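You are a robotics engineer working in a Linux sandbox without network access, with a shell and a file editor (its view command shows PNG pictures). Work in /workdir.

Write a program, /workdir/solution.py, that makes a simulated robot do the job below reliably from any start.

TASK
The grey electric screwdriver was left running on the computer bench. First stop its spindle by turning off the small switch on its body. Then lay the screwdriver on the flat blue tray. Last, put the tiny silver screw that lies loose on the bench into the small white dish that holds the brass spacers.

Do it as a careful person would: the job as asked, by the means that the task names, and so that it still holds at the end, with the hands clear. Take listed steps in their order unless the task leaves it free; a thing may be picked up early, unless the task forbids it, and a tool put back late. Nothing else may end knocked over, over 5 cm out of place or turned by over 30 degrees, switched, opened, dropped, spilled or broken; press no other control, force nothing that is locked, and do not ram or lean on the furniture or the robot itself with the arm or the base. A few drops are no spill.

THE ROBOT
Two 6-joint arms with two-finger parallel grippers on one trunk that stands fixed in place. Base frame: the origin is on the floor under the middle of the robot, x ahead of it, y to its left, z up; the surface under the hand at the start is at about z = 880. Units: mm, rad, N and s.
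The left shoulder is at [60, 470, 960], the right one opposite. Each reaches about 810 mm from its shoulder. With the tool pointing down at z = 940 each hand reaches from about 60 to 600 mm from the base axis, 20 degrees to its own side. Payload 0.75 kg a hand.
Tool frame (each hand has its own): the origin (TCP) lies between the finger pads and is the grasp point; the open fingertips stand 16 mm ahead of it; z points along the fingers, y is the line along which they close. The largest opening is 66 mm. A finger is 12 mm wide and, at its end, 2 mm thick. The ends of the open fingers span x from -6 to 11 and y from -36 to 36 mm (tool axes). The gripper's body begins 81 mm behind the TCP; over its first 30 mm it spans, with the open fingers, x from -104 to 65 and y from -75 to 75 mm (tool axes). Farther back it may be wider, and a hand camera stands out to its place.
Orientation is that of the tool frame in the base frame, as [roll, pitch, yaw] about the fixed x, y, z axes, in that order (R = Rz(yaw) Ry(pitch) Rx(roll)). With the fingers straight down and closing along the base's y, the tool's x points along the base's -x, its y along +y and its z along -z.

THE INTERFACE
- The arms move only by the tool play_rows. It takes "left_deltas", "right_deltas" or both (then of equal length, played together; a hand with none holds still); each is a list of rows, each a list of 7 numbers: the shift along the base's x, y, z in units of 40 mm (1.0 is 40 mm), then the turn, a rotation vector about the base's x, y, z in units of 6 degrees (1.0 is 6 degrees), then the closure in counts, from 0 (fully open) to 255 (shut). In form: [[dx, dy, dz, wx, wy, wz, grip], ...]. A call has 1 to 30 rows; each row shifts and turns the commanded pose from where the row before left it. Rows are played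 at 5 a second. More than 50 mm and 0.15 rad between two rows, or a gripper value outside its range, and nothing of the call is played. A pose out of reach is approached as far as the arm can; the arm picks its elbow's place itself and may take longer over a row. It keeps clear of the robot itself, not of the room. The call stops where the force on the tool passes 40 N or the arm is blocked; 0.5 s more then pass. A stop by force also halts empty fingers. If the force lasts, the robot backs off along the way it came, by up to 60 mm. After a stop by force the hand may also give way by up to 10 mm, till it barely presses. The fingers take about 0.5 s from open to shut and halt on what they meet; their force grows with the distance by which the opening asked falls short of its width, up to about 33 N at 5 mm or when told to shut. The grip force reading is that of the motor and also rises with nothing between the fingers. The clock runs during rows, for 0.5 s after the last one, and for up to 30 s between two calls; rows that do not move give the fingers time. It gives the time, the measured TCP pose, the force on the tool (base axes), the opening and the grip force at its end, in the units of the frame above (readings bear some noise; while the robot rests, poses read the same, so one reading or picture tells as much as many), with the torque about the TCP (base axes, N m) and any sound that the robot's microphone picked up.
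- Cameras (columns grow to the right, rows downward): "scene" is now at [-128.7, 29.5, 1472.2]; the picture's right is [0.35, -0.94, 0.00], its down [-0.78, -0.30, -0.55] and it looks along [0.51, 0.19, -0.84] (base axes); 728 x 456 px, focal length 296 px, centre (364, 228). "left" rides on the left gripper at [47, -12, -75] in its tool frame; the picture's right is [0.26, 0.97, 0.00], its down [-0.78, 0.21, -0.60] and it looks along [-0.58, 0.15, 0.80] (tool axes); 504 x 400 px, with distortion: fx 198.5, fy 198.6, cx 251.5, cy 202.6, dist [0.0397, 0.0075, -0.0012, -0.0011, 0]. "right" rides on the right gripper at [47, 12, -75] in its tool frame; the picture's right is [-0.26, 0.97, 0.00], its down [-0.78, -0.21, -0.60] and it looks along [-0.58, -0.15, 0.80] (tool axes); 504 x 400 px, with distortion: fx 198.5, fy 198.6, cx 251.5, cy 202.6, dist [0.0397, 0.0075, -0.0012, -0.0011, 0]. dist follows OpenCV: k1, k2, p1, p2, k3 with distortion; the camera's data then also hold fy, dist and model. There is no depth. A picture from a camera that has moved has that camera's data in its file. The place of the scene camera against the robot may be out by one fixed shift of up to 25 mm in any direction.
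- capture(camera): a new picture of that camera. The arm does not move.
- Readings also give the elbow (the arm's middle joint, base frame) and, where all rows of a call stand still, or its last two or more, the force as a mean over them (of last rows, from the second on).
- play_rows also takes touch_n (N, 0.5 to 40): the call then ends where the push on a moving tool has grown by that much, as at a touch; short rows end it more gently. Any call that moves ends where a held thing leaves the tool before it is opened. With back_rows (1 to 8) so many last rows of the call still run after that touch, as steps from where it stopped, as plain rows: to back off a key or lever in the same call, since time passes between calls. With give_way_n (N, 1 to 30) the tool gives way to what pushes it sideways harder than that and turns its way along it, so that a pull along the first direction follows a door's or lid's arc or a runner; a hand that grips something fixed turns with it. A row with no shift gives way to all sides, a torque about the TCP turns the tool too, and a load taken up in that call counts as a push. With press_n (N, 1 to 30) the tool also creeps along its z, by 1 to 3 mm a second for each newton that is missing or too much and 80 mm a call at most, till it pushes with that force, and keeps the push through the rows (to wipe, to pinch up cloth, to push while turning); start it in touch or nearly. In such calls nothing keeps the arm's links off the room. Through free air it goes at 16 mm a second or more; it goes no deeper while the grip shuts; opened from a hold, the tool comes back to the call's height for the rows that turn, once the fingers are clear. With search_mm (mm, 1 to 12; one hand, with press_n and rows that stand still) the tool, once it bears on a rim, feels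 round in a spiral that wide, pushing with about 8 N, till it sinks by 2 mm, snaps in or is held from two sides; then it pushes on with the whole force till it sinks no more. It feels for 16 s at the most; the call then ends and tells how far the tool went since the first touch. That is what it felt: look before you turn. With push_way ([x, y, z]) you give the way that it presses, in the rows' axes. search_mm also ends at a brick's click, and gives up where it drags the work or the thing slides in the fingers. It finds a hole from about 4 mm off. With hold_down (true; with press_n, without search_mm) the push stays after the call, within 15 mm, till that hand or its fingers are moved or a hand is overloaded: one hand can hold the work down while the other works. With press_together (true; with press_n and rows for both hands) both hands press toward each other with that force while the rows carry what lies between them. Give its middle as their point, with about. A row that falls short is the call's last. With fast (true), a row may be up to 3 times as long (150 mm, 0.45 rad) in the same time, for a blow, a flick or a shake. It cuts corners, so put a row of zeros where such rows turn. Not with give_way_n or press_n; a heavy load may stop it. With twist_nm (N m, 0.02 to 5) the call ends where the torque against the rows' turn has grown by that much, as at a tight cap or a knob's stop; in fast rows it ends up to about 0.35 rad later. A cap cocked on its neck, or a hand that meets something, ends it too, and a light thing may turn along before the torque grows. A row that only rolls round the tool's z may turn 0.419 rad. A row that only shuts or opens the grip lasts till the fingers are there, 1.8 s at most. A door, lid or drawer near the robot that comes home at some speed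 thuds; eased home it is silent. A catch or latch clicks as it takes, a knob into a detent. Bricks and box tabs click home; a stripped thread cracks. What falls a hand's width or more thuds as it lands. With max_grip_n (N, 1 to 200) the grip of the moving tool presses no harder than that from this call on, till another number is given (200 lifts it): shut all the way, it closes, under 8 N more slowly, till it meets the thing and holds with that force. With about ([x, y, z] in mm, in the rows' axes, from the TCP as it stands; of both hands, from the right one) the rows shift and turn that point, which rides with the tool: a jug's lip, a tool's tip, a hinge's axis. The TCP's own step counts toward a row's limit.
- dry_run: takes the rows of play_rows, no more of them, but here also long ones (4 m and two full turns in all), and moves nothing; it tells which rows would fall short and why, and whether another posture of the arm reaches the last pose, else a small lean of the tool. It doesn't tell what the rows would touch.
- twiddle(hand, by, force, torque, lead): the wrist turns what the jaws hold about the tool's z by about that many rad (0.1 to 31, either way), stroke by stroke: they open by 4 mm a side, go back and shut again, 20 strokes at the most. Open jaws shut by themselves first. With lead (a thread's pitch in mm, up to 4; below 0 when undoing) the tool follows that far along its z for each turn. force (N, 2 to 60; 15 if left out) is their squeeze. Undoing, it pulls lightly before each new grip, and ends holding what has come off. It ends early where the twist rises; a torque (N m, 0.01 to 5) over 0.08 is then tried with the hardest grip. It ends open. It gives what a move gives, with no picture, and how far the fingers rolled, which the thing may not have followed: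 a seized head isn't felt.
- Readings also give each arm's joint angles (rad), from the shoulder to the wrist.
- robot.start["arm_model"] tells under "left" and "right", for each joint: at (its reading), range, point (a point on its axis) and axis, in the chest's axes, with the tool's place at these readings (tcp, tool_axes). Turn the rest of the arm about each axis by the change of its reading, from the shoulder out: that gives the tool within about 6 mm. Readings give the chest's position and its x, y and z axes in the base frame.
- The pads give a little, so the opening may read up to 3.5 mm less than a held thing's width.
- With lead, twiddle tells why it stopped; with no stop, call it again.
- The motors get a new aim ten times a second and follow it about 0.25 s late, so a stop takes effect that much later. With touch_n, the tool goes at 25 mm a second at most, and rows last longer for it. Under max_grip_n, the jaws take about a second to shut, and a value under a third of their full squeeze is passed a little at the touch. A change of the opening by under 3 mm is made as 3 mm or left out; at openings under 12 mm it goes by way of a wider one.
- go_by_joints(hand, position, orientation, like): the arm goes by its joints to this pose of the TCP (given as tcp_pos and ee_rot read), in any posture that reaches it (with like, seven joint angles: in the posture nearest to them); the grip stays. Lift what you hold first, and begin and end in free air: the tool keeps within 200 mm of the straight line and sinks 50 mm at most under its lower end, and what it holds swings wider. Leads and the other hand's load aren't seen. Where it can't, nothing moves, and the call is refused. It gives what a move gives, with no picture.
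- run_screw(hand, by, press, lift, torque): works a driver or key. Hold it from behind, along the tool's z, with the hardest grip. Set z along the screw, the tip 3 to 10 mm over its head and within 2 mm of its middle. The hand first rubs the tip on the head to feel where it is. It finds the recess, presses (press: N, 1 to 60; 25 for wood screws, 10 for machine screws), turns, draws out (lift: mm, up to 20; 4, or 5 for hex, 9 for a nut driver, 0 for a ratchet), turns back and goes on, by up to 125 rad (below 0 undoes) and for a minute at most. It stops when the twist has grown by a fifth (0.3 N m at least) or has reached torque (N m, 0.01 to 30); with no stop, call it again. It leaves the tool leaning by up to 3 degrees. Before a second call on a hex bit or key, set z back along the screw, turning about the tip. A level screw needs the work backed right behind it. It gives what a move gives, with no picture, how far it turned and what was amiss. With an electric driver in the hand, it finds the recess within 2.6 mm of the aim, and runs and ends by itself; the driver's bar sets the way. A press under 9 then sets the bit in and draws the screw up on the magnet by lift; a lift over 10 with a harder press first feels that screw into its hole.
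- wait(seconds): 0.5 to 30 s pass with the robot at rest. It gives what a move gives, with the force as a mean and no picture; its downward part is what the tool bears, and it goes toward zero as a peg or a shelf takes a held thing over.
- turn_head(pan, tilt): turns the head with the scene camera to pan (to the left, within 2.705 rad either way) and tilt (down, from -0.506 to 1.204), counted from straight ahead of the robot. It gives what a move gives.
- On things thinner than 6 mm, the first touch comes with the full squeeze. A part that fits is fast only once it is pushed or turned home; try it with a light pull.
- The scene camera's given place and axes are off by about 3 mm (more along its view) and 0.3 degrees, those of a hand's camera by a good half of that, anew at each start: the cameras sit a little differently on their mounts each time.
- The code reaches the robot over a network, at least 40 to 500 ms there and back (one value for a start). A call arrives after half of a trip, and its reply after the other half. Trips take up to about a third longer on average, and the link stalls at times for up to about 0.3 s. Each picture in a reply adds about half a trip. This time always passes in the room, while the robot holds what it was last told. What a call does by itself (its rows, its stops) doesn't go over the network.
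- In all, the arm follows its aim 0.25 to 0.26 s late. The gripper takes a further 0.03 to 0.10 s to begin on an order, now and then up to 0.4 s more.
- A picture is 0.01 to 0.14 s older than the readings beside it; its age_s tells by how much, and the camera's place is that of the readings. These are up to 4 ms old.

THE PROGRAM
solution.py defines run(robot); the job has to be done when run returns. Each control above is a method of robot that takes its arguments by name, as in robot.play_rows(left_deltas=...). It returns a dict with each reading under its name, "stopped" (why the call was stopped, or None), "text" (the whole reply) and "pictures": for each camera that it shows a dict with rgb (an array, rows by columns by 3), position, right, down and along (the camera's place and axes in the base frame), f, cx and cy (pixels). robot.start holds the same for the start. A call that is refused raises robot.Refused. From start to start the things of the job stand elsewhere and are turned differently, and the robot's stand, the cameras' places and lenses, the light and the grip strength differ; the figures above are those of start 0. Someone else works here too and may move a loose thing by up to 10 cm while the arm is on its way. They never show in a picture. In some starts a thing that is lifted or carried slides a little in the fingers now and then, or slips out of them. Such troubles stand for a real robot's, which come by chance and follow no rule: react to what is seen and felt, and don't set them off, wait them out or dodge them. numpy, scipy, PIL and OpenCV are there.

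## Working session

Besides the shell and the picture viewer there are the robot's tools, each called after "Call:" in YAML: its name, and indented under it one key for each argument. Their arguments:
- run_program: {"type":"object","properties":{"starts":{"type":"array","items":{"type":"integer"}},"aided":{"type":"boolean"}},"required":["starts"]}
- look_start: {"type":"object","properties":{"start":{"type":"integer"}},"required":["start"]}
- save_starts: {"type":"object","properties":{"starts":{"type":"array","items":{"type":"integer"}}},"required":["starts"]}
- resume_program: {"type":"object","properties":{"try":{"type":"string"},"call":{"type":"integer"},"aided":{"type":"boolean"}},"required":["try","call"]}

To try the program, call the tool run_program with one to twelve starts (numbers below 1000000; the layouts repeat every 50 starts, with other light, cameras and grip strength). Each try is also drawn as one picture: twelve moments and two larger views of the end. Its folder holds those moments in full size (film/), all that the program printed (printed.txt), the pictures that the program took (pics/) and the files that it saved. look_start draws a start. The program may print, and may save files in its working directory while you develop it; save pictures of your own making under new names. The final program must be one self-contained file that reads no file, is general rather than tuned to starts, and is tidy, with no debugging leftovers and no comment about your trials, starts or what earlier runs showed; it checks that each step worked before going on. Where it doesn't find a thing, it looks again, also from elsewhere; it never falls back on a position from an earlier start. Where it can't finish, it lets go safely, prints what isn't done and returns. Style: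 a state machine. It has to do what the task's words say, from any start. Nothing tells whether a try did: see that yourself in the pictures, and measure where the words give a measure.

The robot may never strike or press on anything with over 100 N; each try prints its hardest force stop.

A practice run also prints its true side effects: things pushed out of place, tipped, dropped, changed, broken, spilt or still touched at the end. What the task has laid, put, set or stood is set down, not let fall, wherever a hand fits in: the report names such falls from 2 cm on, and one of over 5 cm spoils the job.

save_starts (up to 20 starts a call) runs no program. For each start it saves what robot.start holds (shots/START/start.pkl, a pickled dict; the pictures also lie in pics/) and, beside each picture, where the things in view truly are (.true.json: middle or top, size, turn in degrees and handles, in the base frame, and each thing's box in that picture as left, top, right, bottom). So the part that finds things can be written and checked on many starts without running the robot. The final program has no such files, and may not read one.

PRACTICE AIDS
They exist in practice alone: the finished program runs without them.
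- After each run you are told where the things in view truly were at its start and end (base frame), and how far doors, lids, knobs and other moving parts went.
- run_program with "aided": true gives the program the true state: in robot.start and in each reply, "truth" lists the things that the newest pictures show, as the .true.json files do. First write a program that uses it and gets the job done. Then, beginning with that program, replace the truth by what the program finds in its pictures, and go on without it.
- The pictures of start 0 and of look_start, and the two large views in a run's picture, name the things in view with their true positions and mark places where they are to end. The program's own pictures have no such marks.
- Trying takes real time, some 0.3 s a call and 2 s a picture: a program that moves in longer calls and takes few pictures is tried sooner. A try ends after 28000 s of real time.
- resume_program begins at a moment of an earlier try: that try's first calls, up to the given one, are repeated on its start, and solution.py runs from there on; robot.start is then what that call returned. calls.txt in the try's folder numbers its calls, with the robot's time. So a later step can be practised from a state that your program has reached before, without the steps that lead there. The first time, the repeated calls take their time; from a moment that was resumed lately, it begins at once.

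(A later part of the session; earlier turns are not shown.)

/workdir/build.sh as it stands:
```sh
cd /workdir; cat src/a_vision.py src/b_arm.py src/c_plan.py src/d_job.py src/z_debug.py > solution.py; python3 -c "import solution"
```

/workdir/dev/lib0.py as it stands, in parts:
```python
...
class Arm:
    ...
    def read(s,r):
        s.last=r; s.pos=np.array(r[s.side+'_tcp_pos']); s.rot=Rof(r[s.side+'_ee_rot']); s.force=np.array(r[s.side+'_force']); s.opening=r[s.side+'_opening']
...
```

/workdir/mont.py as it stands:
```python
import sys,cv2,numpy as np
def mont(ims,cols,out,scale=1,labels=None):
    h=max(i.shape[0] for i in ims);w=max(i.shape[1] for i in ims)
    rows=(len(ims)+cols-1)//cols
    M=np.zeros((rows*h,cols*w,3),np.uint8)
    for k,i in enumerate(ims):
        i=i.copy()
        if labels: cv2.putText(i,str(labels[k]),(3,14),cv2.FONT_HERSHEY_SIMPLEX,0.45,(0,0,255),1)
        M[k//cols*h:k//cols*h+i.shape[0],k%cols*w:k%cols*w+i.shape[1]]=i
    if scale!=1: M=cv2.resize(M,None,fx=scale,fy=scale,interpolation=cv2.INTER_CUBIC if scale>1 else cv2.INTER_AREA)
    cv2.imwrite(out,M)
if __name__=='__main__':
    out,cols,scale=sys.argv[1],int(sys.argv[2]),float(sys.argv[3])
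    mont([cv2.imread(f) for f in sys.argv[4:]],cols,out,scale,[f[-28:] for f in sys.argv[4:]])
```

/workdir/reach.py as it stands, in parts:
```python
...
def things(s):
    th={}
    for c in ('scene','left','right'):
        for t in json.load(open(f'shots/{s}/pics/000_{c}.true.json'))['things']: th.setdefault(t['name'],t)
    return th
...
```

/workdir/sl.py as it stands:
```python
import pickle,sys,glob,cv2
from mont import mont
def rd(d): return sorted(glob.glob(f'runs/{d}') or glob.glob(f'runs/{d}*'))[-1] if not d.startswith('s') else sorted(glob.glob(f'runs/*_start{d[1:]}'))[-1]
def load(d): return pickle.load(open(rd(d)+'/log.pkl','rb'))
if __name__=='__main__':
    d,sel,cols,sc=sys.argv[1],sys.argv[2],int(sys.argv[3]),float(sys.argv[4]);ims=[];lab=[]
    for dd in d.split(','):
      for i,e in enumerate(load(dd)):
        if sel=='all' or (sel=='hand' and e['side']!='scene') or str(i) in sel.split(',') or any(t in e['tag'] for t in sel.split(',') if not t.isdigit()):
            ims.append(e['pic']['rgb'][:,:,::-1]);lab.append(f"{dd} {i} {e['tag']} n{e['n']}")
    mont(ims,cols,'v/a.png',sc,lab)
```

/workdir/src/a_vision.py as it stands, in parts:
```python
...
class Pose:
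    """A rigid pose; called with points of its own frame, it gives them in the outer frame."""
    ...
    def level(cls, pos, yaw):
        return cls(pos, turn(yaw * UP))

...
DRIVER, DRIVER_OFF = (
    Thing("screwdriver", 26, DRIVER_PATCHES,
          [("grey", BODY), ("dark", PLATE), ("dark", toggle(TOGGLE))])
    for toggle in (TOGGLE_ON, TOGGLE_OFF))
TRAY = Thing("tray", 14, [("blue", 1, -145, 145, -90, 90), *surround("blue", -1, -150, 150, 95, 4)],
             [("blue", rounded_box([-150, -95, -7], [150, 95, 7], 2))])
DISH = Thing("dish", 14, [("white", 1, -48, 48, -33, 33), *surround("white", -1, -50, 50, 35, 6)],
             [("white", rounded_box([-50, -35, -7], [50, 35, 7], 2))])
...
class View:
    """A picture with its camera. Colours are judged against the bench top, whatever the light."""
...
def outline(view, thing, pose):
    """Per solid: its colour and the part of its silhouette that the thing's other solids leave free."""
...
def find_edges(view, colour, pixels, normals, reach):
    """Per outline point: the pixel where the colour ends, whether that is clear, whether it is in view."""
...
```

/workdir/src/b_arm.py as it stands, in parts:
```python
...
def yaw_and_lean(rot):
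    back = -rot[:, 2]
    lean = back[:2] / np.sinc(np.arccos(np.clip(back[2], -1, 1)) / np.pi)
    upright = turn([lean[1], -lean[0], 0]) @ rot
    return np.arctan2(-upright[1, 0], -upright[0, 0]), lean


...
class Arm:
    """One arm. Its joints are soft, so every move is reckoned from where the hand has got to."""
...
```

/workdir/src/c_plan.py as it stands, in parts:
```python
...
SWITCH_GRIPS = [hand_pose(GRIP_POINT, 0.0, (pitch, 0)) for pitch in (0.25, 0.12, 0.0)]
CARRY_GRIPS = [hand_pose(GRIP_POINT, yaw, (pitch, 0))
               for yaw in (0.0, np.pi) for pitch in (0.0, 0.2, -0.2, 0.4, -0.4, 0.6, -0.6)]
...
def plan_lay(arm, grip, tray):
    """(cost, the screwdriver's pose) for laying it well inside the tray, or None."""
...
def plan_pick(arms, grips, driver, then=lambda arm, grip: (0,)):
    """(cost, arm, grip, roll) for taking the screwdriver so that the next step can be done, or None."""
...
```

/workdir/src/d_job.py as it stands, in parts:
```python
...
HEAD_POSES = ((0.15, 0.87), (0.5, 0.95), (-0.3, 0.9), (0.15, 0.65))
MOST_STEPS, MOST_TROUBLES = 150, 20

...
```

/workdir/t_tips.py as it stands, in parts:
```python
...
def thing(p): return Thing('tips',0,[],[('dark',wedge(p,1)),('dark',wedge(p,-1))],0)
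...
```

View /workdir/v/a.png

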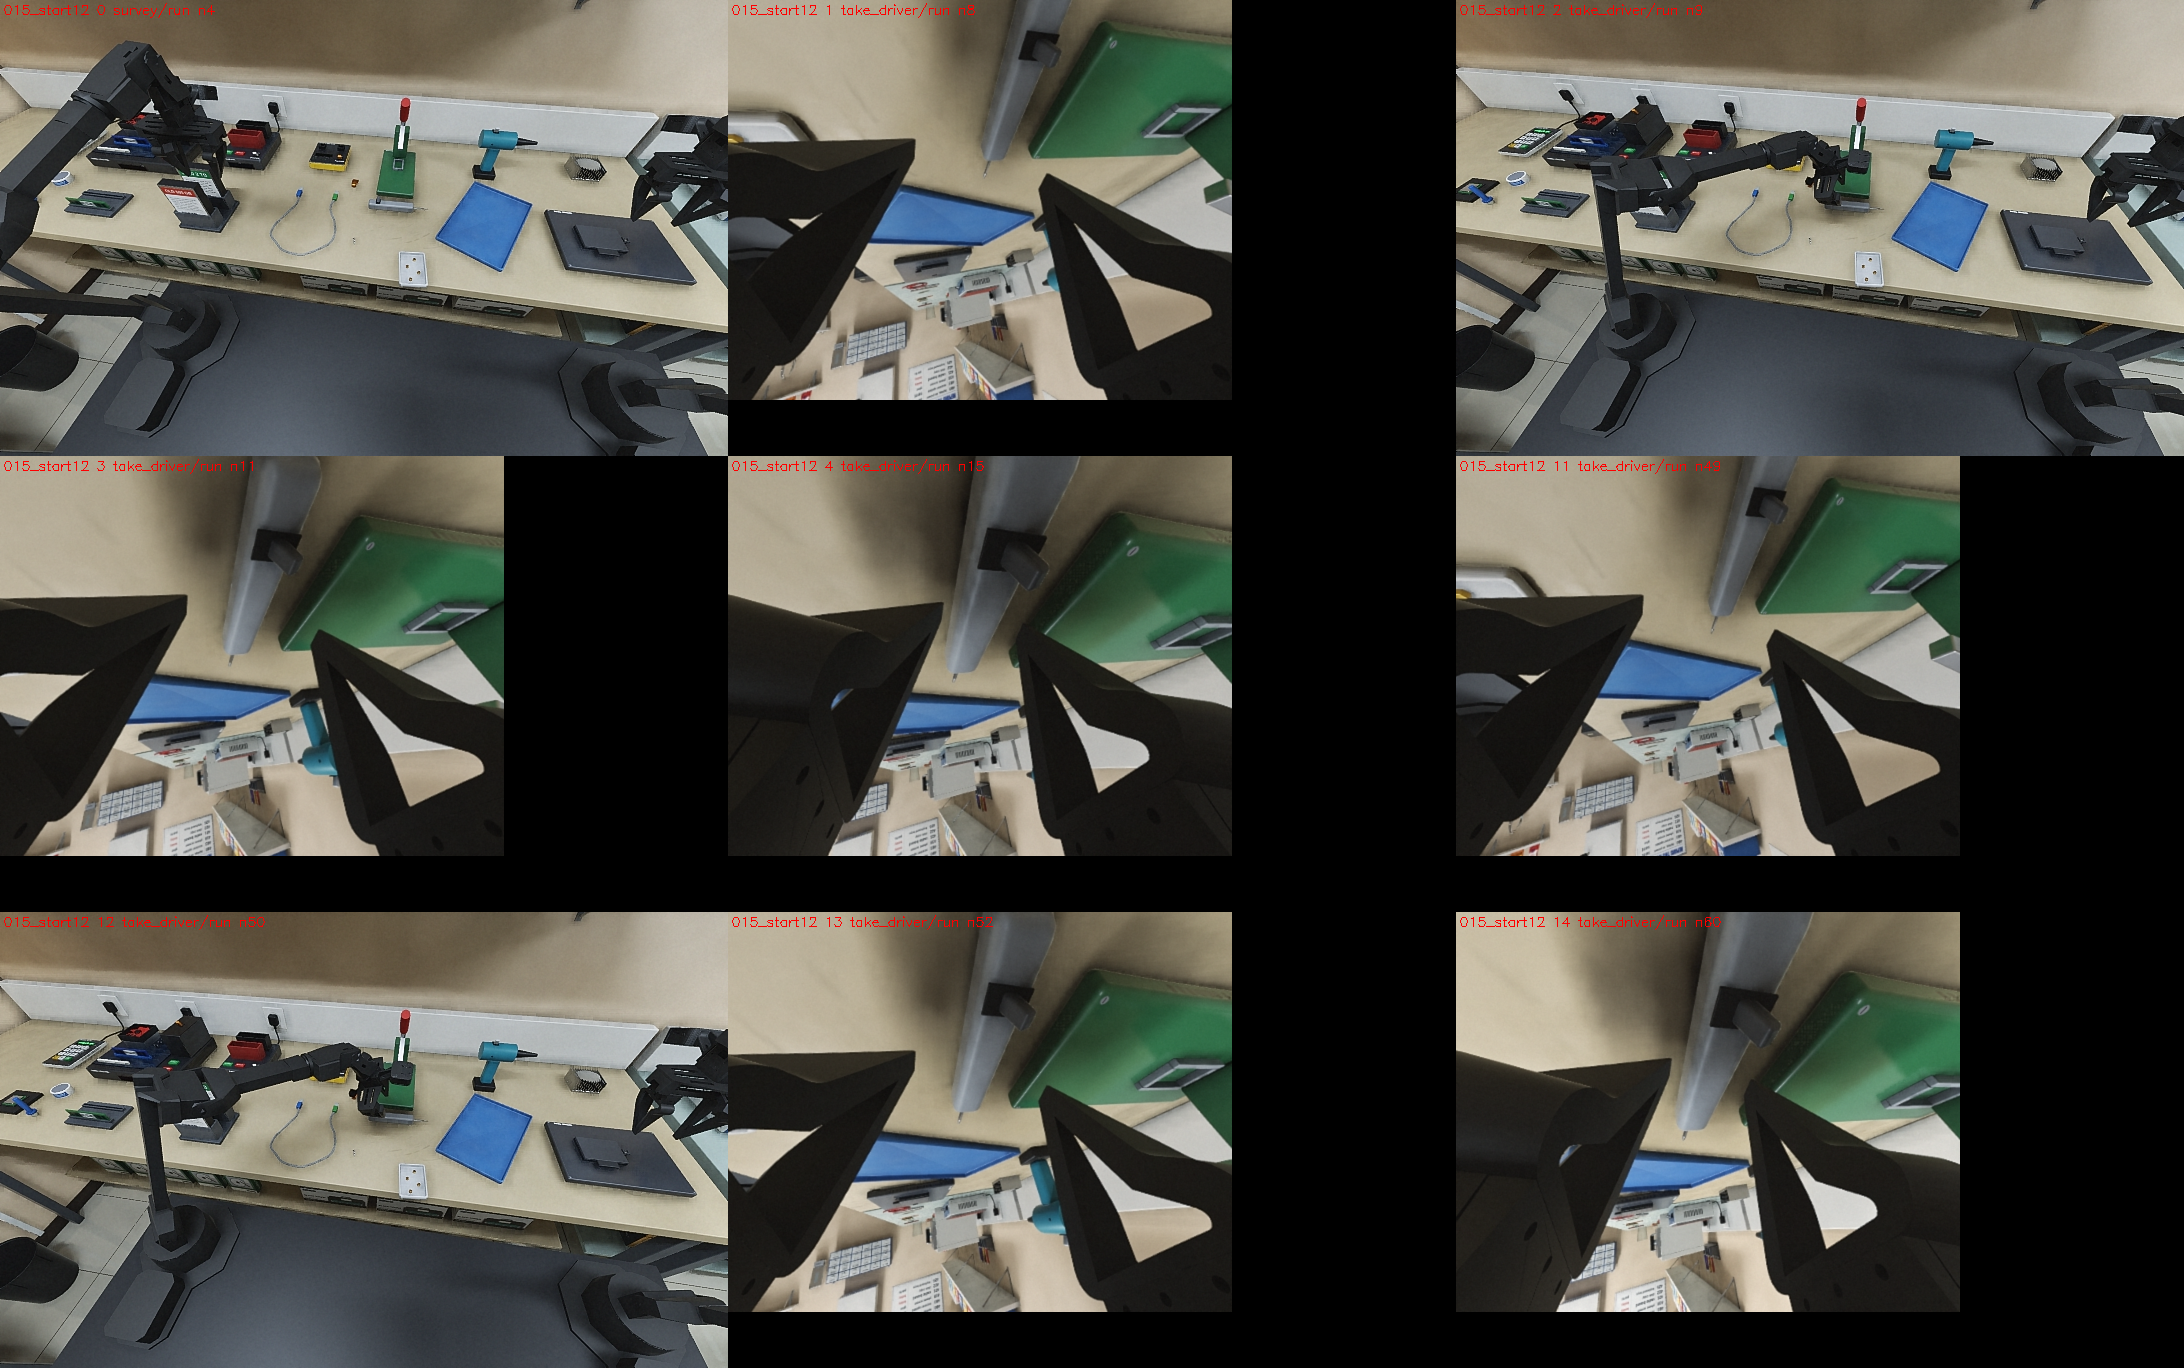

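```bash
cd /workdir && cat t_tray.py | head -60; cat viz.py
```

```text
from viz import *
from sl import load
from mont import mont
np.set_printoptions(precision=1,suppress=True,linewidth=200,legacy='1.25')
C={'014_start4':(429,-119,11),'014_start0':(390,-27,8),'014_start2':(314,-121,7),'014_start10':(447,-69,158),'014_start25':(385,-75,6)}
ims=[]
for d,c in C.items():
    e=[e for e in load(d) if e['tag'].startswith('look_at_held/lay')][0]
    v=View(e['pic']);g=Pose.level([c[0],c[1],887],np.radians(c[2]));o=d
    rng=np.random.default_rng(0)
    for k in range(5):
        f=fit(v,TRAY,g.shifted([*rng.normal(0,12,2),0]),(15,15,6,.05,.05,.05),50);o+=' %s%s'%(fit.last.pos-g.pos,fit.info[:2])
    print(o)
    im=v.rgb[...,::-1].astype(np.uint8).copy()
    for c,X,uv,n in outline(v,TRAY,fit.last):
        ed,cl,iv=find_edges(v,c,uv,n,3)
        for u,q,a,b in zip(uv,ed,cl,iv):
            cv2.circle(im,tuple(u.astype(int).tolist()),1,(255,0,0) if not b else (0,200,0) if a and np.linalg.norm(u-q)<1.2 else (0,0,255),-1)
    ims.append((im,cv2.cvtColor((v.colour['blue']*255).astype(np.uint8),cv2.COLOR_GRAY2BGR)))
mont([i[k] for k in (0,1) for i in ims[:3]],3,'v/a.png',.9)
import sys;sys.path.insert(0,'src')
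from a_vision import *
def draw(v,thing,pose,k=2,crop=None,im=None):
    if im is None: im=cv2.resize(v.rgb[...,::-1].astype(np.uint8),None,fx=k,fy=k,interpolation=cv2.INTER_CUBIC)
    for c,X,uv,n in outline(v,thing,pose):
        for u in uv: cv2.circle(im,tuple(((u+.5)*k).round().astype(int).tolist()),1,(0,0,255),-1)
    if crop:
        c=(v.project(pose.pos)*k).astype(int);im=np.pad(im,((crop,crop),(crop,crop),(0,0)))[c[1]:c[1]+2*crop,c[0]:c[0]+2*crop]
    return im
def tp(t): return Pose.level(t['centre'],np.radians(t['yaw']))
```

```bash
cd /workdir && cat > src/z_debug.py <<'EOF'


# ======== development only
import pickle as _pickle, traceback as _tb
np.set_printoptions(precision=1, suppress=True, linewidth=200, legacy='1.25')
_LOG = []; _P = [None]
class _Proxy:
    def __init__(s, r): s.r = r; s.start = r.start; s.Refused = r.Refused; s.last = r.start; s.n = 0; s.truth = {}
    def __getattr__(s, name):
        def f(**k):
            out = getattr(s.r, name)(**k); s.n += 1
            stack = [f.name for f in _tb.extract_stack()[::-1] if f.name not in ('f', 'look', 'call', 'play')]
            if name == 'capture':
                c = k['camera']
                for t in out.get('truth') or []: s.truth[t['name']] = t
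                _LOG.append(dict(tag='/'.join(stack[:2]), n=s.n, side=c, fits=[], pic=out['pictures'][c], truth=out.get('truth'), read={k: v for k, v in s.last.items() if k not in ('truth', 'pictures', 'arm_model')}))
            else:
                s.last = out
                if out.get('heard'): print('   heard', out['heard'], 'call', s.n)
                if out.get('stopped'): print('   stopped', out['stopped'][:90], 'call', s.n)
                for side in ('left', 'right'):
                    if side + '_deltas' in k:
                        rows = np.array(k[side + '_deltas'])
                        with open('moves.txt', 'a') as fh:
                            fh.write('%d %s %s cmd %s rows %d pos %s F %s open %.1f\n' % (s.n, '/'.join(stack[:2]), side[0], rows[:, :3].sum(0) * 40, len(rows), np.array(out[side + '_tcp_pos']), np.array(out[side + '_force']).round().astype(int), out[side + '_opening']))
            return out
        return f
MODE = "all"; TD = []
_fit = fit
def fit(view, thing, guess, spread, reach=0, about=(0, 0, 0), **k):
    fit.last = None
    r = _fit(view, thing, guess, spread, reach, about, **k)
    if _LOG: _LOG[-1]['fits'].append(dict(name=thing.name, off=thing is DRIVER_OFF, cam=view.camera.pos, guess=(guess.pos, guess.rot), spread=spread, reach=reach, about=about, last=fit.last and (fit.last.pos, fit.last.rot), info=fit.info, ok=bool(r)))
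    return r
_run = run
def run(robot):
    _P[0] = p = _Proxy(robot)
    try: _run(p)
    finally:
        print('calls', p.n, 'pics', len(_LOG), 'clock', p.last['clock'])
        _pickle.dump(_LOG, open('log.pkl', 'wb'))
import builtins as _b
def print(*a):
    line = ' '.join(map(str, a))
    with open('dbg.txt', 'a') as f: f.write(line + '\n')
    if not line.startswith(('   ', 'STATE')): _b.print(line[:110])
EOF
cat > sf.py <<'EOF'
# show logged fits: python3 sf.py run:idx,idx run:idx ... 
from viz import *
from sl import load
from mont import mont
TH={'tray':TRAY,'dish':DISH,'screwdriver':DRIVER}
def parts(e,f):
    v=View(e['pic'],f['cam']-np.array(e['pic']['position']));return v,(DRIVER_OFF if f['off'] else TH[f['name']])
def show(v,th,pose,k=1):
    im=cv2.resize(v.rgb[...,::-1].astype(np.uint8),None,fx=k,fy=k)
    for c,X,uv,n in outline(v,th,pose):
        ed,cl,iv=find_edges(v,c,uv,n,3)
        for u,q,a,b in zip(uv,ed,cl,iv):
            cv2.circle(im,tuple(((u+.5)*k).astype(int).tolist()),1,(255,0,0) if not b else (0,200,0) if a and np.linalg.norm(u-q)<1.2 else (0,0,255),-1)
    return im
if __name__=='__main__':
    ims=[];lab=[]
    for a in sys.argv[1:]:
        d,sel=a.split(':');L=load(d)
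        for i in map(int,sel.split(',')):
            e=L[i];f=e['fits'][-1];v,th=parts(e,f)
            ims.append(show(v,th,Pose(*(f['last'] or f['guess']))));lab.append(f"{d} {i} {f['info']}")
            ims.append(cv2.cvtColor((v.colour[th.solids[0][0]]*255).astype(np.uint8),cv2.COLOR_GRAY2BGR));lab.append('')
    mont(ims,4,'v/a.png',.9,lab)
EOF
sed -i 's/MOST_STEPS, MOST_TROUBLES = 150, 20/MOST_STEPS, MOST_TROUBLES = 150, 20\nMOST_TROUBLES = 4  # DBG/' src/d_job.py; sh build.sh
```

```text
(no output)
```

Call:
run_program:
  starts: [12,4]

```text
start 12: the program ran to its end; ended at 135 s after 104 calls; force stops 1, the hardest at 44 N; side effects: none; picture: runs/016_start12/film.png
truly, at the start (base frame, mm): electric screwdriver switch middle [503.0, 78.0, 912.0], turned to 28.0 degrees (shut -28.0, open 28.0); electric screwdriver middle [501.0, 16.0, 893.0], turned -88.0 degrees; repair tray middle [488.0, -250.0, 887.0], turned 153.0 degrees; hex screw middle [355.0, 128.0, 884.0], turned -77.0 degrees; parts dish middle [285.0, -38.0, 887.0], turned -175.0 degrees; brass board spacer middle [276.0, -54.0, 887.0], turned -122.0 degrees; brass board spacer middle [254.0, -35.0, 887.0], turned -99.0 degrees; brass board spacer middle [314.0, -42.0, 887.0], turned -168.0 degrees; brass board spacer middle [290.0, -25.0, 887.0], turned -145.0 degrees; patch cable middle [380.0, 280.0, 883.0]; network plug middle [527.0, 220.0, 886.0], turned -90.0 degrees; cable lug middle [600.0, 170.0, 887.0], turned 90.0 degrees; crimping press lever middle [671.0, 30.0, 1087.0], turned to -0.0 degrees (shut 0.0, open 50.0); network plug middle [527.0, 340.0, 886.0], turned -90.0 degrees
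truly, at the end (base frame, mm): electric screwdriver switch middle [506.0, 78.0, 912.0], turned to 28.0 degrees (shut -28.0, open 28.0); electric screwdriver middle [505.0, 15.0, 893.0], turned -88.0 degrees; repair tray middle [488.0, -250.0, 887.0], turned 153.0 degrees; parts dish middle [285.0, -38.0, 887.0], turned -175.0 degrees; hard disk middle [350.0, 580.0, 965.0], turned -90.0 degrees; hard disk middle [425.0, 580.0, 965.0], turned -90.0 degrees; laptop service hatch middle [440.0, -542.0, 912.0], turned to -0.0 degrees (shut 0.0, open 110.0); disk rack middle [388.0, 580.0, 911.0], turned -90.0 degrees; patch cable middle [380.0, 280.0, 883.0]; laptop base middle [448.0, -580.0, 895.0], turned -90.0 degrees; network plug middle [527.0, 340.0, 886.0], turned -90.0 degrees; network plug middle [527.0, 220.0, 886.0], turned -90.0 degrees
truly, parts that move: electric screwdriver switch turns from -28 (shut) to 28 (open) degrees: 28 at the start, 28 to 28 on the way, 28 at the end; crimping press lever turns from 0 (shut) to 50 (open) degrees: -0 at the start, -0 to -0 on the way, -0 at the end; laptop service hatch turns from 0 (shut) to 110 (open) degrees: -0 at the start, -0 to -0 on the way, -0 at the end; disk copier erase key slides from 0 (shut) to 3 (open) mm: -0 at the start, -0 to -0 on the way, -0 at the end; cable tester power switch turns from -28 (shut) to 28 (open) degrees: -28 at the start, -28 to -28 on the way, -28 at the end
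Trouble: the screwdriver has moved
Trouble: the screwdriver has moved
Trouble: the screwdriver has moved
Trouble: the left arm stopped: stopped in row 1 (left hand): the force on the tool passed its limit at 44 N (t
Trouble: the screwdriver has moved
Not done: switching the screwdriver off, laying it on the tray, putting the screw into the dish
calls 104 pics 25 clock 135.2

start 4: the program ran to its end; ended at 175 s after 157 calls; force stops 1, the hardest at 40 N; side effects: none; picture: runs/016_start4/film.png
truly, at the start (base frame, mm): electric screwdriver switch middle [487.0, 120.0, 912.0], turned to 28.0 degrees (shut -28.0, open 28.0); electric screwdriver middle [490.0, 182.0, 893.0], turned 90.0 degrees; repair tray middle [429.0, -119.0, 887.0], turned 11.0 degrees; hex screw middle [316.0, 264.0, 884.0], turned -50.0 degrees; parts dish middle [397.0, 114.0, 887.0], turned 36.0 degrees; brass board spacer middle [370.0, 102.0, 887.0], turned 43.0 degrees; brass board spacer middle [396.0, 132.0, 887.0], turned 89.0 degrees; brass board spacer middle [426.0, 127.0, 887.0], turned 112.0 degrees; patch cable middle [380.0, 430.0, 883.0]; crimping press lever middle [671.0, 180.0, 1087.0], turned to -0.0 degrees (shut 0.0, open 50.0); network plug middle [527.0, 370.0, 886.0], turned -90.0 degrees; cable lug middle [600.0, 320.0, 887.0], turned 90.0 degrees; laptop service hatch middle [440.0, -392.0, 912.0], turned to -0.0 degrees (shut 0.0, open 110.0); air duster switch middle [714.0, -105.0, 1055.0], turned to -28.0 degrees (shut -28.0, open 28.0); network plug middle [527.0, 490.0, 886.0], turned -90.0 degrees; crimping press middle [668.0, 180.0, 945.0], turned -90.0 degrees
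truly, at the end (base frame, mm): electric screwdriver switch middle [439.0, -79.0, 916.0], turned to -28.0 degrees (shut -28.0, open 28.0); electric screwdriver middle [376.0, -77.0, 897.0], turned 175.0 degrees; repair tray middle [427.0, -112.0, 887.0], turned 11.0 degrees; hex screw middle [385.0, 86.0, 888.0], turned -175.0 degrees; parts dish middle [400.0, 112.0, 887.0], turned 38.0 degrees; laptop service hatch middle [440.0, -392.0, 912.0], turned to -0.0 degrees (shut 0.0, open 110.0); patch cable middle [380.0, 430.0, 883.0]; laptop base middle [448.0, -430.0, 895.0], turned -90.0 degrees; network plug middle [527.0, 370.0, 886.0], turned -90.0 degrees; hard disk middle [350.0, 730.0, 965.0], turned -90.0 degrees; network plug middle [527.0, 490.0, 886.0], turned -90.0 degrees; hard disk middle [425.0, 730.0, 965.0], turned -90.0 degrees; brass board spacer middle [399.0, 131.0, 887.0], turned 91.0 degrees; disk rack middle [388.0, 730.0, 911.0], turned -90.0 degrees; brass board spacer middle [429.0, 127.0, 887.0], turned 114.0 degrees; cable lug middle [600.0, 320.0, 887.0], turned 90.0 degrees
truly, parts that move: electric screwdriver switch turns from -28 (shut) to 28 (open) degrees: 28 at the start, -28 to 28 on the way, -28 at the end; crimping press lever turns from 0 (shut) to 50 (open) degrees: -0 at the start, -0 to -0 on the way, -0 at the end; laptop service hatch turns from 0 (shut) to 110 (open) degrees: -0 at the start, -0 to -0 on the way, -0 at the end; air duster switch turns from -28 (shut) to 28 (open) degrees: -28 at the start, -28 to -28 on the way, -28 at the end; cable tester power switch turns from -28 (shut) to 28 (open) degrees: -28 at the start, -28 to -28 on the way, -28 at the end
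Trouble: the left arm stopped: stopped in row 1 (left hand): the force on the tool passed its limit at 40 N (t
Done: the screwdriver is off and on the tray, the screw is in the dish.
calls 157 pics 31 clock 174.6
```

```bash
cd /workdir && grep stopped runs/016_start*/dbg.txt | grep call | cut -c1-200; grep -n "" runs/016_start12/moves.txt | sed -n 45,66p; echo; grep -E "^(5[6-9]|6[0-9]|7[0-9]|8[0-9]) " runs/016_start4/moves.txt; python3 sf.py 016_start12:3,4 016_start4:4,5
```

```text
runs/016_start12/dbg.txt:   stopped stopped in row 1 (left hand): the force on the tool passed its limit at 44 N (the readings call 86
runs/016_start4/dbg.txt:   stopped stopped in row 1 (left hand): the force on the tool passed its limit at 40 N (the readings call 64
45:68 move/take_driver l cmd [  6.  -12.5 -22. ] rows 1 pos [494.2  49.3 924.4] F [-13  13   1] open 40.0
46:69 move/take_driver l cmd [-1.8 -2.5  1.1] rows 1 pos [491.7  46.  924.6] F [-14  14  -1] open 40.0
47:71 set_jaws/take_driver l cmd [0. 0. 0.] rows 1 pos [491.7  45.5 924.8] F [-12  13   0] open 40.0
48:72 move/take_driver l cmd [  5.   -4.3 -14. ] rows 2 pos [495.4  42.4 910.1] F [-14  14   0] open 40.0
49:73 move/take_driver l cmd [ 1.3 -1.2  0.7] rows 1 pos [497.9  40.  911.5] F [-15  15  -1] open 40.0
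50:74 move/take_driver l cmd [-1.2  1.2 -0.7] rows 1 pos [497.9  39.9 911.5] F [-3  2  2] open 40.0
51:75 move/take_driver l cmd [-1.2  1.3 -0.7] rows 1 pos [497.1  40.7 909.5] F [ 6 -6  4] open 40.0
52:76 move/take_driver l cmd [  3.4  -4.9 -11.1] rows 2 pos [500.2  38.2 904.1] F [-15  16   3] open 40.0
53:77 move/take_driver l cmd [ 0.3 -2.4 -5.7] rows 1 pos [501.4  37.1 904. ] F [-15  16   9] open 40.2
54:78 move/take_driver l cmd [-0.9 -1.3 -5.6] rows 1 pos [502.8  35.3 904.1] F [-14  15  13] open 40.2
55:79 move/take_driver l cmd [-2.3  0.5 -5.7] rows 1 pos [503.6  33.9 904.2] F [ 3  2 21] open 40.4
56:80 move/take_driver l cmd [-3.1  1.9 -5.8] rows 1 pos [503.2  34.  904.2] F [ 5 -1 22] open 39.8
57:81 move/take_driver l cmd [-2.7  1.8 -5.8] rows 1 pos [502.7  34.5 904.4] F [ 8 -4 24] open 39.1
58:82 move/take_driver l cmd [-2.2  1.3 -6. ] rows 1 pos [502.4  34.8 904.4] F [10 -4 28] open 38.9
59:83 move/take_driver l cmd [-1.9  1.  -6. ] rows 1 pos [502.2  35.  904.5] F [10 -4 29] open 38.5
60:84 move/take_driver l cmd [-1.7  0.8 -6.1] rows 1 pos [502.   34.9 904.2] F [10 -2 35] open 38.5
61:85 move/take_driver l cmd [-1.5  0.9 -5.8] rows 1 pos [501.7  35.2 904.3] F [11 -3 38] open 38.2
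62:86 move/take_driver l cmd [-1.2  0.6 -5.9] rows 1 pos [502.   35.6 905.3] F [-7  5  3] open 40.0
63:87 set_jaws/recover l cmd [0. 0. 0.] rows 1 pos [505.4  36.8 908.3] F [ 7 -6  2] open 55.5
64:88 set_jaws/recover r cmd [0. 0. 0.] rows 1 pos [ 281.1 -421.4 1157.5] F [0 1 0] open 66.0
65:89 move/park l cmd [-29.3  35.9  65.2] rows 5 pos [473.6  64.9 960.3] F [ 13 -12  -2] open 56.1
66:90 move/park l cmd [-193.6  355.1  189.7] rows 17 pos [ 282.8  420.4 1166.6] F [ 2 -1 -8] open 56.1

56 move/flip_switch r cmd [-38.8 -19.2  59.9] rows 3 pos [ 296.7  124.  1053.7] F [ 7 17  0] open 44.0
57 move/park r cmd [ -16.7 -544.    96.3] rows 17 pos [ 278.6 -422.2 1173.8] F [-3  0 -9] open 44.0
60 move/carry l cmd [  60.1 -234.5   -5.3] rows 30 pos [390.4 -21.3 943. ] F [-14  23  -7] open 25.3
61 move/carry l cmd [ 12.  -46.9  -1.1] rows 6 pos [402.4 -69.3 940.3] F [-12  20  -5] open 25.3
62 move/carry l cmd [ 0.4 -2.3  3.3] rows 1 pos [403.2 -71.9 944.1] F [-17  29  -8] open 25.3
64 move/carry l cmd [-3.6 -3.6 -2.3] rows 1 pos [398.5 -75.7 916.2] F [-5 10 -3] open 25.3
65 move/park r cmd [  1.4   4.7 -26.2] rows 1 pos [ 280.7 -420.4 1152. ] F [6 1 8] open 44.0
66 move/lift l cmd [ 0.   0.  24.8] rows 2 pos [398.8 -75.5 943.3] F [-17  28  -7] open 25.3
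69 move/carry l cmd [ 6.6  3.7 -1.2] rows 1 pos [403.7 -72.  916.4] F [ 22 -34   1] open 25.3
70 move/carry l cmd [ 1.7  0.2 25.7] rows 1 pos [403.8 -72.4 946.4] F [-18  27  -8] open 25.3
71 move/carry l cmd [ 1.6  0.6 -4.3] rows 1 pos [406.4 -72.  943.7] F [ 4 -9  6] open 25.3
73 move/carry l cmd [-6.4 -4.1 -1.4] rows 1 pos [399.6 -74.8 914.1] F [ 22 -34   1] open 25.3
74 move/carry l cmd [ 0.4 -1.3 28.2] rows 1 pos [399.7 -75.3 946.6] F [-18  28  -8] open 25.3
75 move/carry l cmd [ 0.3 -0.8 -4.3] rows 1 pos [400.3 -75.7 944.4] F [-10  16  -2] open 25.3
76 move/touch_down l cmd [ -0.3  -0.4 -25.5] rows 3 pos [400.6 -76.6 908.2] F [ 18 -26   6] open 25.3
77 touch_down/set_driver_down l cmd [-0.4  0.3 -2. ] rows 1 pos [400.6 -76.8 908.2] F [ 18 -26   6] open 25.3
78 touch_down/set_driver_down l cmd [-0.4  0.4 -2. ] rows 1 pos [400.6 -76.8 908.2] F [ 17 -26   8] open 25.3
79 touch_down/set_driver_down l cmd [-0.4  0.4 -2. ] rows 1 pos [400.6 -76.8 908.2] F [ 16 -24   8] open 25.3
80 touch_down/set_driver_down l cmd [-0.4  0.4 -2. ] rows 1 pos [400.6 -76.6 908.2] F [ 16 -26   9] open 25.3
81 touch_down/set_driver_down l cmd [-0.4  0.3 -2. ] rows 1 pos [400.6 -76.6 908.2] F [ 15 -25   9] open 25.3
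82 touch_down/set_driver_down l cmd [-0.4  0.3 -2. ] rows 1 pos [400.6 -76.5 908.2] F [ 16 -24   9] open 25.3
83 touch_down/set_driver_down l cmd [-0.4  0.2 -2. ] rows 1 pos [400.5 -76.4 908.2] F [ 16 -24  10] open 25.3
84 touch_down/set_driver_down l cmd [-0.3  0.2 -2. ] rows 1 pos [400.5 -76.3 908.2] F [ 17 -24  11] open 25.3
85 touch_down/set_driver_down l cmd [-0.3  0.1 -2. ] rows 1 pos [400.5 -76.3 908.2] F [ 15 -23  12] open 25.3
86 touch_down/set_driver_down l cmd [0.  0.  1.5] rows 1 pos [400.5 -76.2 908.2] F [  8 -12   6] open 25.3
87 touch_down/set_driver_down l cmd [0.  0.  1.5] rows 1 pos [400.4 -76.2 908.2] F [ 4 -6  4] open 25.3
88 set_jaws/let_go l cmd [0. 0. 0.] rows 1 pos [398.7 -75.9 910.1] F [-2  3  4] open 38.1
89 move/lift l cmd [ 0.  0. 45.] rows 4 pos [398.  -74.  948.6] F [-17  26  -6] open 38.5
```

View /workdir/v/a.png

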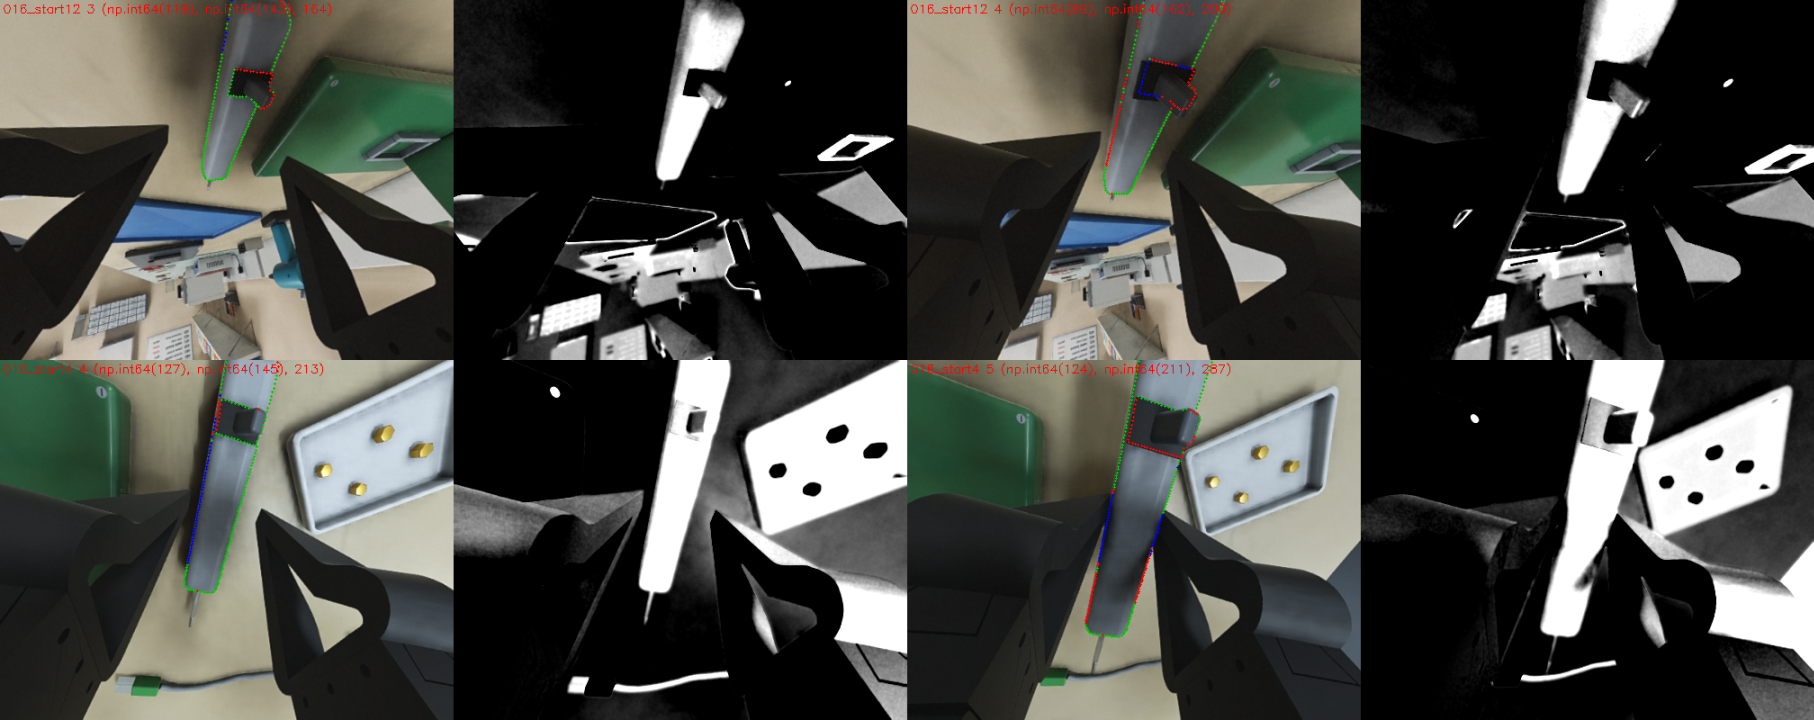

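```bash
cd /workdir && cat reach.py | head -30; cat > t_plan.py <<'EOF'
import sys,pickle,json,glob
src=''.join(open('src/'+f).read() for f in ('a_vision.py','b_arm.py','c_plan.py'))
exec(src)
from reach import things
np.set_printoptions(precision=1,suppress=True,linewidth=200,legacy='1.25')
class R: pass
def tp(t): return Pose.level(t['centre'],np.radians(t['yaw']))
for s in range(40):
    st=pickle.load(open(f'shots/{s}/start.pkl','rb'));r=R();r.readings=st
    arms=[Arm(r,x) for x in ('left','right')]
    T=things(s);d=tp(T['electric screwdriver']);tr=tp(T['repair tray'])
    def desc(p): return '-' if not p else '%s c%.1f y%d p%+.2f r%+.2f'%(p[1].side[0],p[0],abs(yaw_and_lean(p[2].rot)[0])>1,yaw_and_lean(p[2].rot)[1][0],p[3])
    p=plan_pick(arms,SWITCH_GRIPS,d);c=plan_pick(arms,CARRY_GRIPS,d)
    l=p and plan_lay(p[1],p[2],tr)
    best=min([(q[0],a.side[0]) for a in arms for g in CARRY_GRIPS[:3]+CARRY_GRIPS[7:10] for q in [plan_lay(a,g,tr)] if q],default=None)
    print(s,d.pos[:2],round(np.degrees(d.yaw)),'tray',tr.pos[:2],'| sw',desc(p),'| carry',desc(c),'| lay',l and '%.1f/%d'%(l[0],np.degrees(l[1].tilt)),'best',best and '%.1f%s'%best)
EOF
python3 t_plan.py
```

```text
import json,numpy as np
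def things(s):
    th={}
    for c in ('scene','left','right'):
        for t in json.load(open(f'shots/{s}/pics/000_{c}.true.json'))['things']: th.setdefault(t['name'],t)
    return th
SL=np.array([60,470]);SR=np.array([60,-470])
if __name__=='__main__':
  for s in range(40):
    th=things(s);d=th['electric screwdriver'];t=th['repair tray']
    a=np.radians(d['yaw']);g=np.array(d['centre'][:2])-20*np.array([np.cos(a),np.sin(a)])
    b=np.radians(t['yaw']);Rt=np.array([[np.cos(b),-np.sin(b)],[np.sin(b),np.cos(b)]])
    best=(1e9,)
    for r in np.radians(np.arange(0,360,5)):
        u=np.array([np.cos(r),np.sin(r)]);v=np.array([-u[1],u[0]])
        P=np.array([-72*u+13*v,-72*u-13*v,112*u,68*u+13*v,68*u-13*v,22*v,-22*v])
        lo=-np.array([150,95])+20-P.min(0);hi=np.array([150,95])-20-P.max(0)
        if (lo>hi).any(): continue
        q=np.clip(Rt.T@(SL-t['centre'][:2]),lo,hi);w=Rt@q+t['centre'][:2]
        best=min(best,(round(np.linalg.norm(w-SL)),round(np.degrees(r+b)),w.round().tolist()))
    sc=th.get('hex screw');di=th['parts dish']
    print(s,'driver L %.0f R %.0f'%(np.linalg.norm(g-SL),np.linalg.norm(g-SR)),'tray L %.0f R %.0f'%(np.linalg.norm(t['centre'][:2]-SL),np.linalg.norm(t['centre'][:2]-SR)),'nearest L',best,'screw L %.0f dish L %.0f'%(np.linalg.norm(sc['centre'][:2]-SL) if sc else 0,np.linalg.norm(di['centre'][:2]-SL)))
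0 [394. 202.] -91 tray [390. -27.] | sw l c0.0 y0 p+0.25 r+0.00 | carry l c0.0 y0 p-0.00 r+0.00 | lay 2.0/8 best 0.0r
1 [376. 111.] 77 tray [ 282. -156.] | sw l c0.0 y0 p+0.25 r+0.00 | carry l c0.0 y0 p-0.00 r+0.00 | lay 8.2/17 best 0.4r
2 [439. 163.] 86 tray [ 314. -121.] | sw l c0.0 y0 p+0.25 r+0.00 | carry l c0.0 y0 p-0.00 r+0.00 | lay 5.0/17 best 0.0r
3 [445. 195.] -107 tray [ 331. -106.] | sw l c0.0 y0 p+0.25 r+0.00 | carry l c0.0 y0 p-0.00 r+0.00 | lay 4.4/17 best 0.0r
4 [490. 182.] 90 tray [ 429. -119.] | sw l c0.0 y0 p+0.25 r+0.00 | carry l c0.1 y0 p+0.20 r+0.00 | lay None best 0.0r
5 [383. 187.] 81 tray [400. -91.] | sw l c0.0 y0 p+0.25 r+0.00 | carry l c0.0 y0 p-0.00 r+0.00 | lay 7.7/17 best 0.1r
6 [424.  99.] 91 tray [ 401. -178.] | sw l c0.0 y0 p+0.25 r+0.00 | carry l c0.1 y0 p+0.20 r+0.00 | lay None best 0.0r
7 [418. 203.] 88 tray [384. -61.] | sw l c0.0 y0 p+0.25 r+0.00 | carry l c0.0 y0 p-0.00 r+0.00 | lay 3.1/17 best 0.1r
8 [515. 155.] 88 tray [464. -86.] | sw l c0.4 y0 p+0.25 r-0.15 | carry l c0.6 y0 p+0.20 r-0.15 | lay 11.6/17 best 0.0r
9 [391. 166.] -56 tray [ 358. -123.] | sw l c0.0 y0 p+0.25 r+0.00 | carry l c0.0 y0 p-0.00 r+0.00 | lay 7.9/17 best 0.0r
10 [415. 169.] 126 tray [447. -69.] | sw l c1.5 y0 p+0.25 r+0.00 | carry l c1.0 y1 p-0.00 r+0.00 | lay 9.4/17 best 0.1r
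11 [483. 284.] -107 tray [423. -70.] | sw l c0.0 y0 p+0.25 r+0.00 | carry l c0.0 y0 p-0.00 r+0.00 | lay 5.6/17 best 0.0r
12 [501.  16.] -88 tray [ 488. -250.] | sw - | carry l c3.0 y0 p-0.40 r+0.30 | lay None best 0.1r
13 [410. 146.] -57 tray [ 394. -118.] | sw l c0.0 y0 p+0.25 r+0.00 | carry l c0.0 y0 p-0.00 r+0.00 | lay 9.9/17 best 0.0r
14 [428. 258.] -89 tray [411. -22.] | sw l c0.0 y0 p+0.25 r+0.00 | carry l c0.0 y0 p-0.00 r+0.00 | lay 2.5/8 best 0.1r
15 [356.  93.] 165 tray [ 290. -148.] | sw l c0.2 y0 p+0.25 r+0.00 | carry l c0.4 y0 p+0.20 r+0.00 | lay 8.1/17 best 0.3r
16 [414. 167.] 80 tray [ 409. -120.] | sw l c0.0 y0 p+0.25 r+0.00 | carry l c0.0 y0 p-0.00 r+0.00 | lay 11.5/17 best 0.0r
17 [492.  22.] -72 tray [ 455. -243.] | sw - | carry l c1.7 y0 p-0.40 r+0.15 | lay None best 0.0r
18 [452. 145.] -124 tray [440. -86.] | sw l c0.0 y0 p+0.25 r+0.00 | carry l c0.0 y0 p-0.00 r+0.00 | lay 9.1/17 best 0.0r
19 [479. 102.] 118 tray [ 488. -178.] | sw l c1.7 y0 p+0.25 r-0.15 | carry l c2.0 y1 p+0.40 r+0.00 | lay None best 0.0r
20 [407. 124.] 108 tray [ 317. -133.] | sw l c0.7 y0 p+0.25 r+0.00 | carry l c0.9 y0 p-0.00 r+0.00 | lay 6.7/17 best 0.0r
21 [499. 198.] 90 tray [435. -97.] | sw l c0.0 y0 p+0.25 r+0.00 | carry l c0.1 y0 p+0.20 r+0.00 | lay 11.1/17 best 0.0r
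22 [448. 206.] -83 tray [ 416. -102.] | sw l c0.0 y0 p+0.25 r+0.00 | carry l c0.0 y0 p-0.00 r+0.00 | lay 9.5/17 best 0.3r
23 [433. 215.] 91 tray [410. -27.] | sw l c0.0 y0 p+0.25 r+0.00 | carry l c0.0 y0 p-0.00 r+0.00 | lay 2.8/8 best 0.1r
24 [490.  32.] 90 tray [ 484. -235.] | sw l c5.0 y0 p+0.25 r-0.30 | carry l c3.4 y0 p+0.40 r-0.30 | lay None best 0.0r
25 [406. 226.] 80 tray [385. -75.] | sw l c0.0 y0 p+0.25 r+0.00 | carry l c0.0 y0 p-0.00 r+0.00 | lay 4.3/17 best 0.0r
26 [475. 177.] 101 tray [ 430. -157.] | sw l c0.0 y0 p+0.25 r+0.00 | carry l c0.1 y0 p+0.20 r+0.00 | lay None best 0.0r
27 [492. 200.] 90 tray [348. -11.] | sw l c0.0 y0 p+0.25 r+0.00 | carry l c0.1 y0 p+0.20 r+0.00 | lay 0.9/8 best 0.4l
28 [445. 270.] -106 tray [355.  -5.] | sw l c0.0 y0 p+0.25 r+0.00 | carry l c0.0 y0 p-0.00 r+0.00 | lay 0.8/8 best 0.1r
29 [498. 236.] -96 tray [504. -80.] | sw l c0.0 y0 p+0.25 r+0.00 | carry l c0.0 y0 p-0.00 r+0.00 | lay None best 0.4r
30 [380. 238.] 84 tray [371. -91.] | sw l c0.0 y0 p+0.25 r+0.00 | carry l c0.0 y0 p-0.00 r+0.00 | lay 5.9/17 best 0.1r
31 [457. 277.] 91 tray [328. -34.] | sw l c0.0 y0 p+0.25 r+0.00 | carry l c0.0 y0 p-0.00 r+0.00 | lay 0.8/8 best 0.1r
32 [468. 182.] -89 tray [357. -66.] | sw l c0.0 y0 p+0.25 r+0.00 | carry l c0.0 y0 p-0.00 r+0.00 | lay 2.9/17 best 0.0r
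33 [418. 203.] 127 tray [367. -72.] | sw l c1.3 y0 p+0.25 r+0.00 | carry l c1.0 y1 p-0.00 r+0.00 | lay 3.4/17 best 0.0r
34 [387. 123.] -177 tray [384. -48.] | sw l c0.0 y0 p+0.25 r+0.00 | carry l c0.0 y0 p-0.00 r+0.00 | lay 2.9/8 best 0.0r
35 [410. 275.] 96 tray [372. -59.] | sw l c0.0 y0 p+0.25 r+0.00 | carry l c0.0 y0 p-0.00 r+0.00 | lay 3.1/17 best 0.0r
36 [440. 182.] 90 tray [ 437. -115.] | sw l c0.0 y0 p+0.25 r+0.00 | carry l c0.0 y0 p-0.00 r+0.00 | lay None best 0.0r
37 [451. 174.] 92 tray [ 446. -180.] | sw l c0.0 y0 p+0.25 r+0.00 | carry l c0.0 y0 p-0.00 r+0.00 | lay None best 0.0r
38 [440. 182.] 90 tray [ 390. -106.] | sw l c0.0 y0 p+0.25 r+0.00 | carry l c0.0 y0 p-0.00 r+0.00 | lay 8.8/17 best 0.0r
39 [320. 213.] 167 tray [331. -95.] | sw l c0.4 y0 p+0.25 r+0.00 | carry l c0.6 y0 p+0.20 r+0.00 | lay 3.6/17 best 0.0r
```

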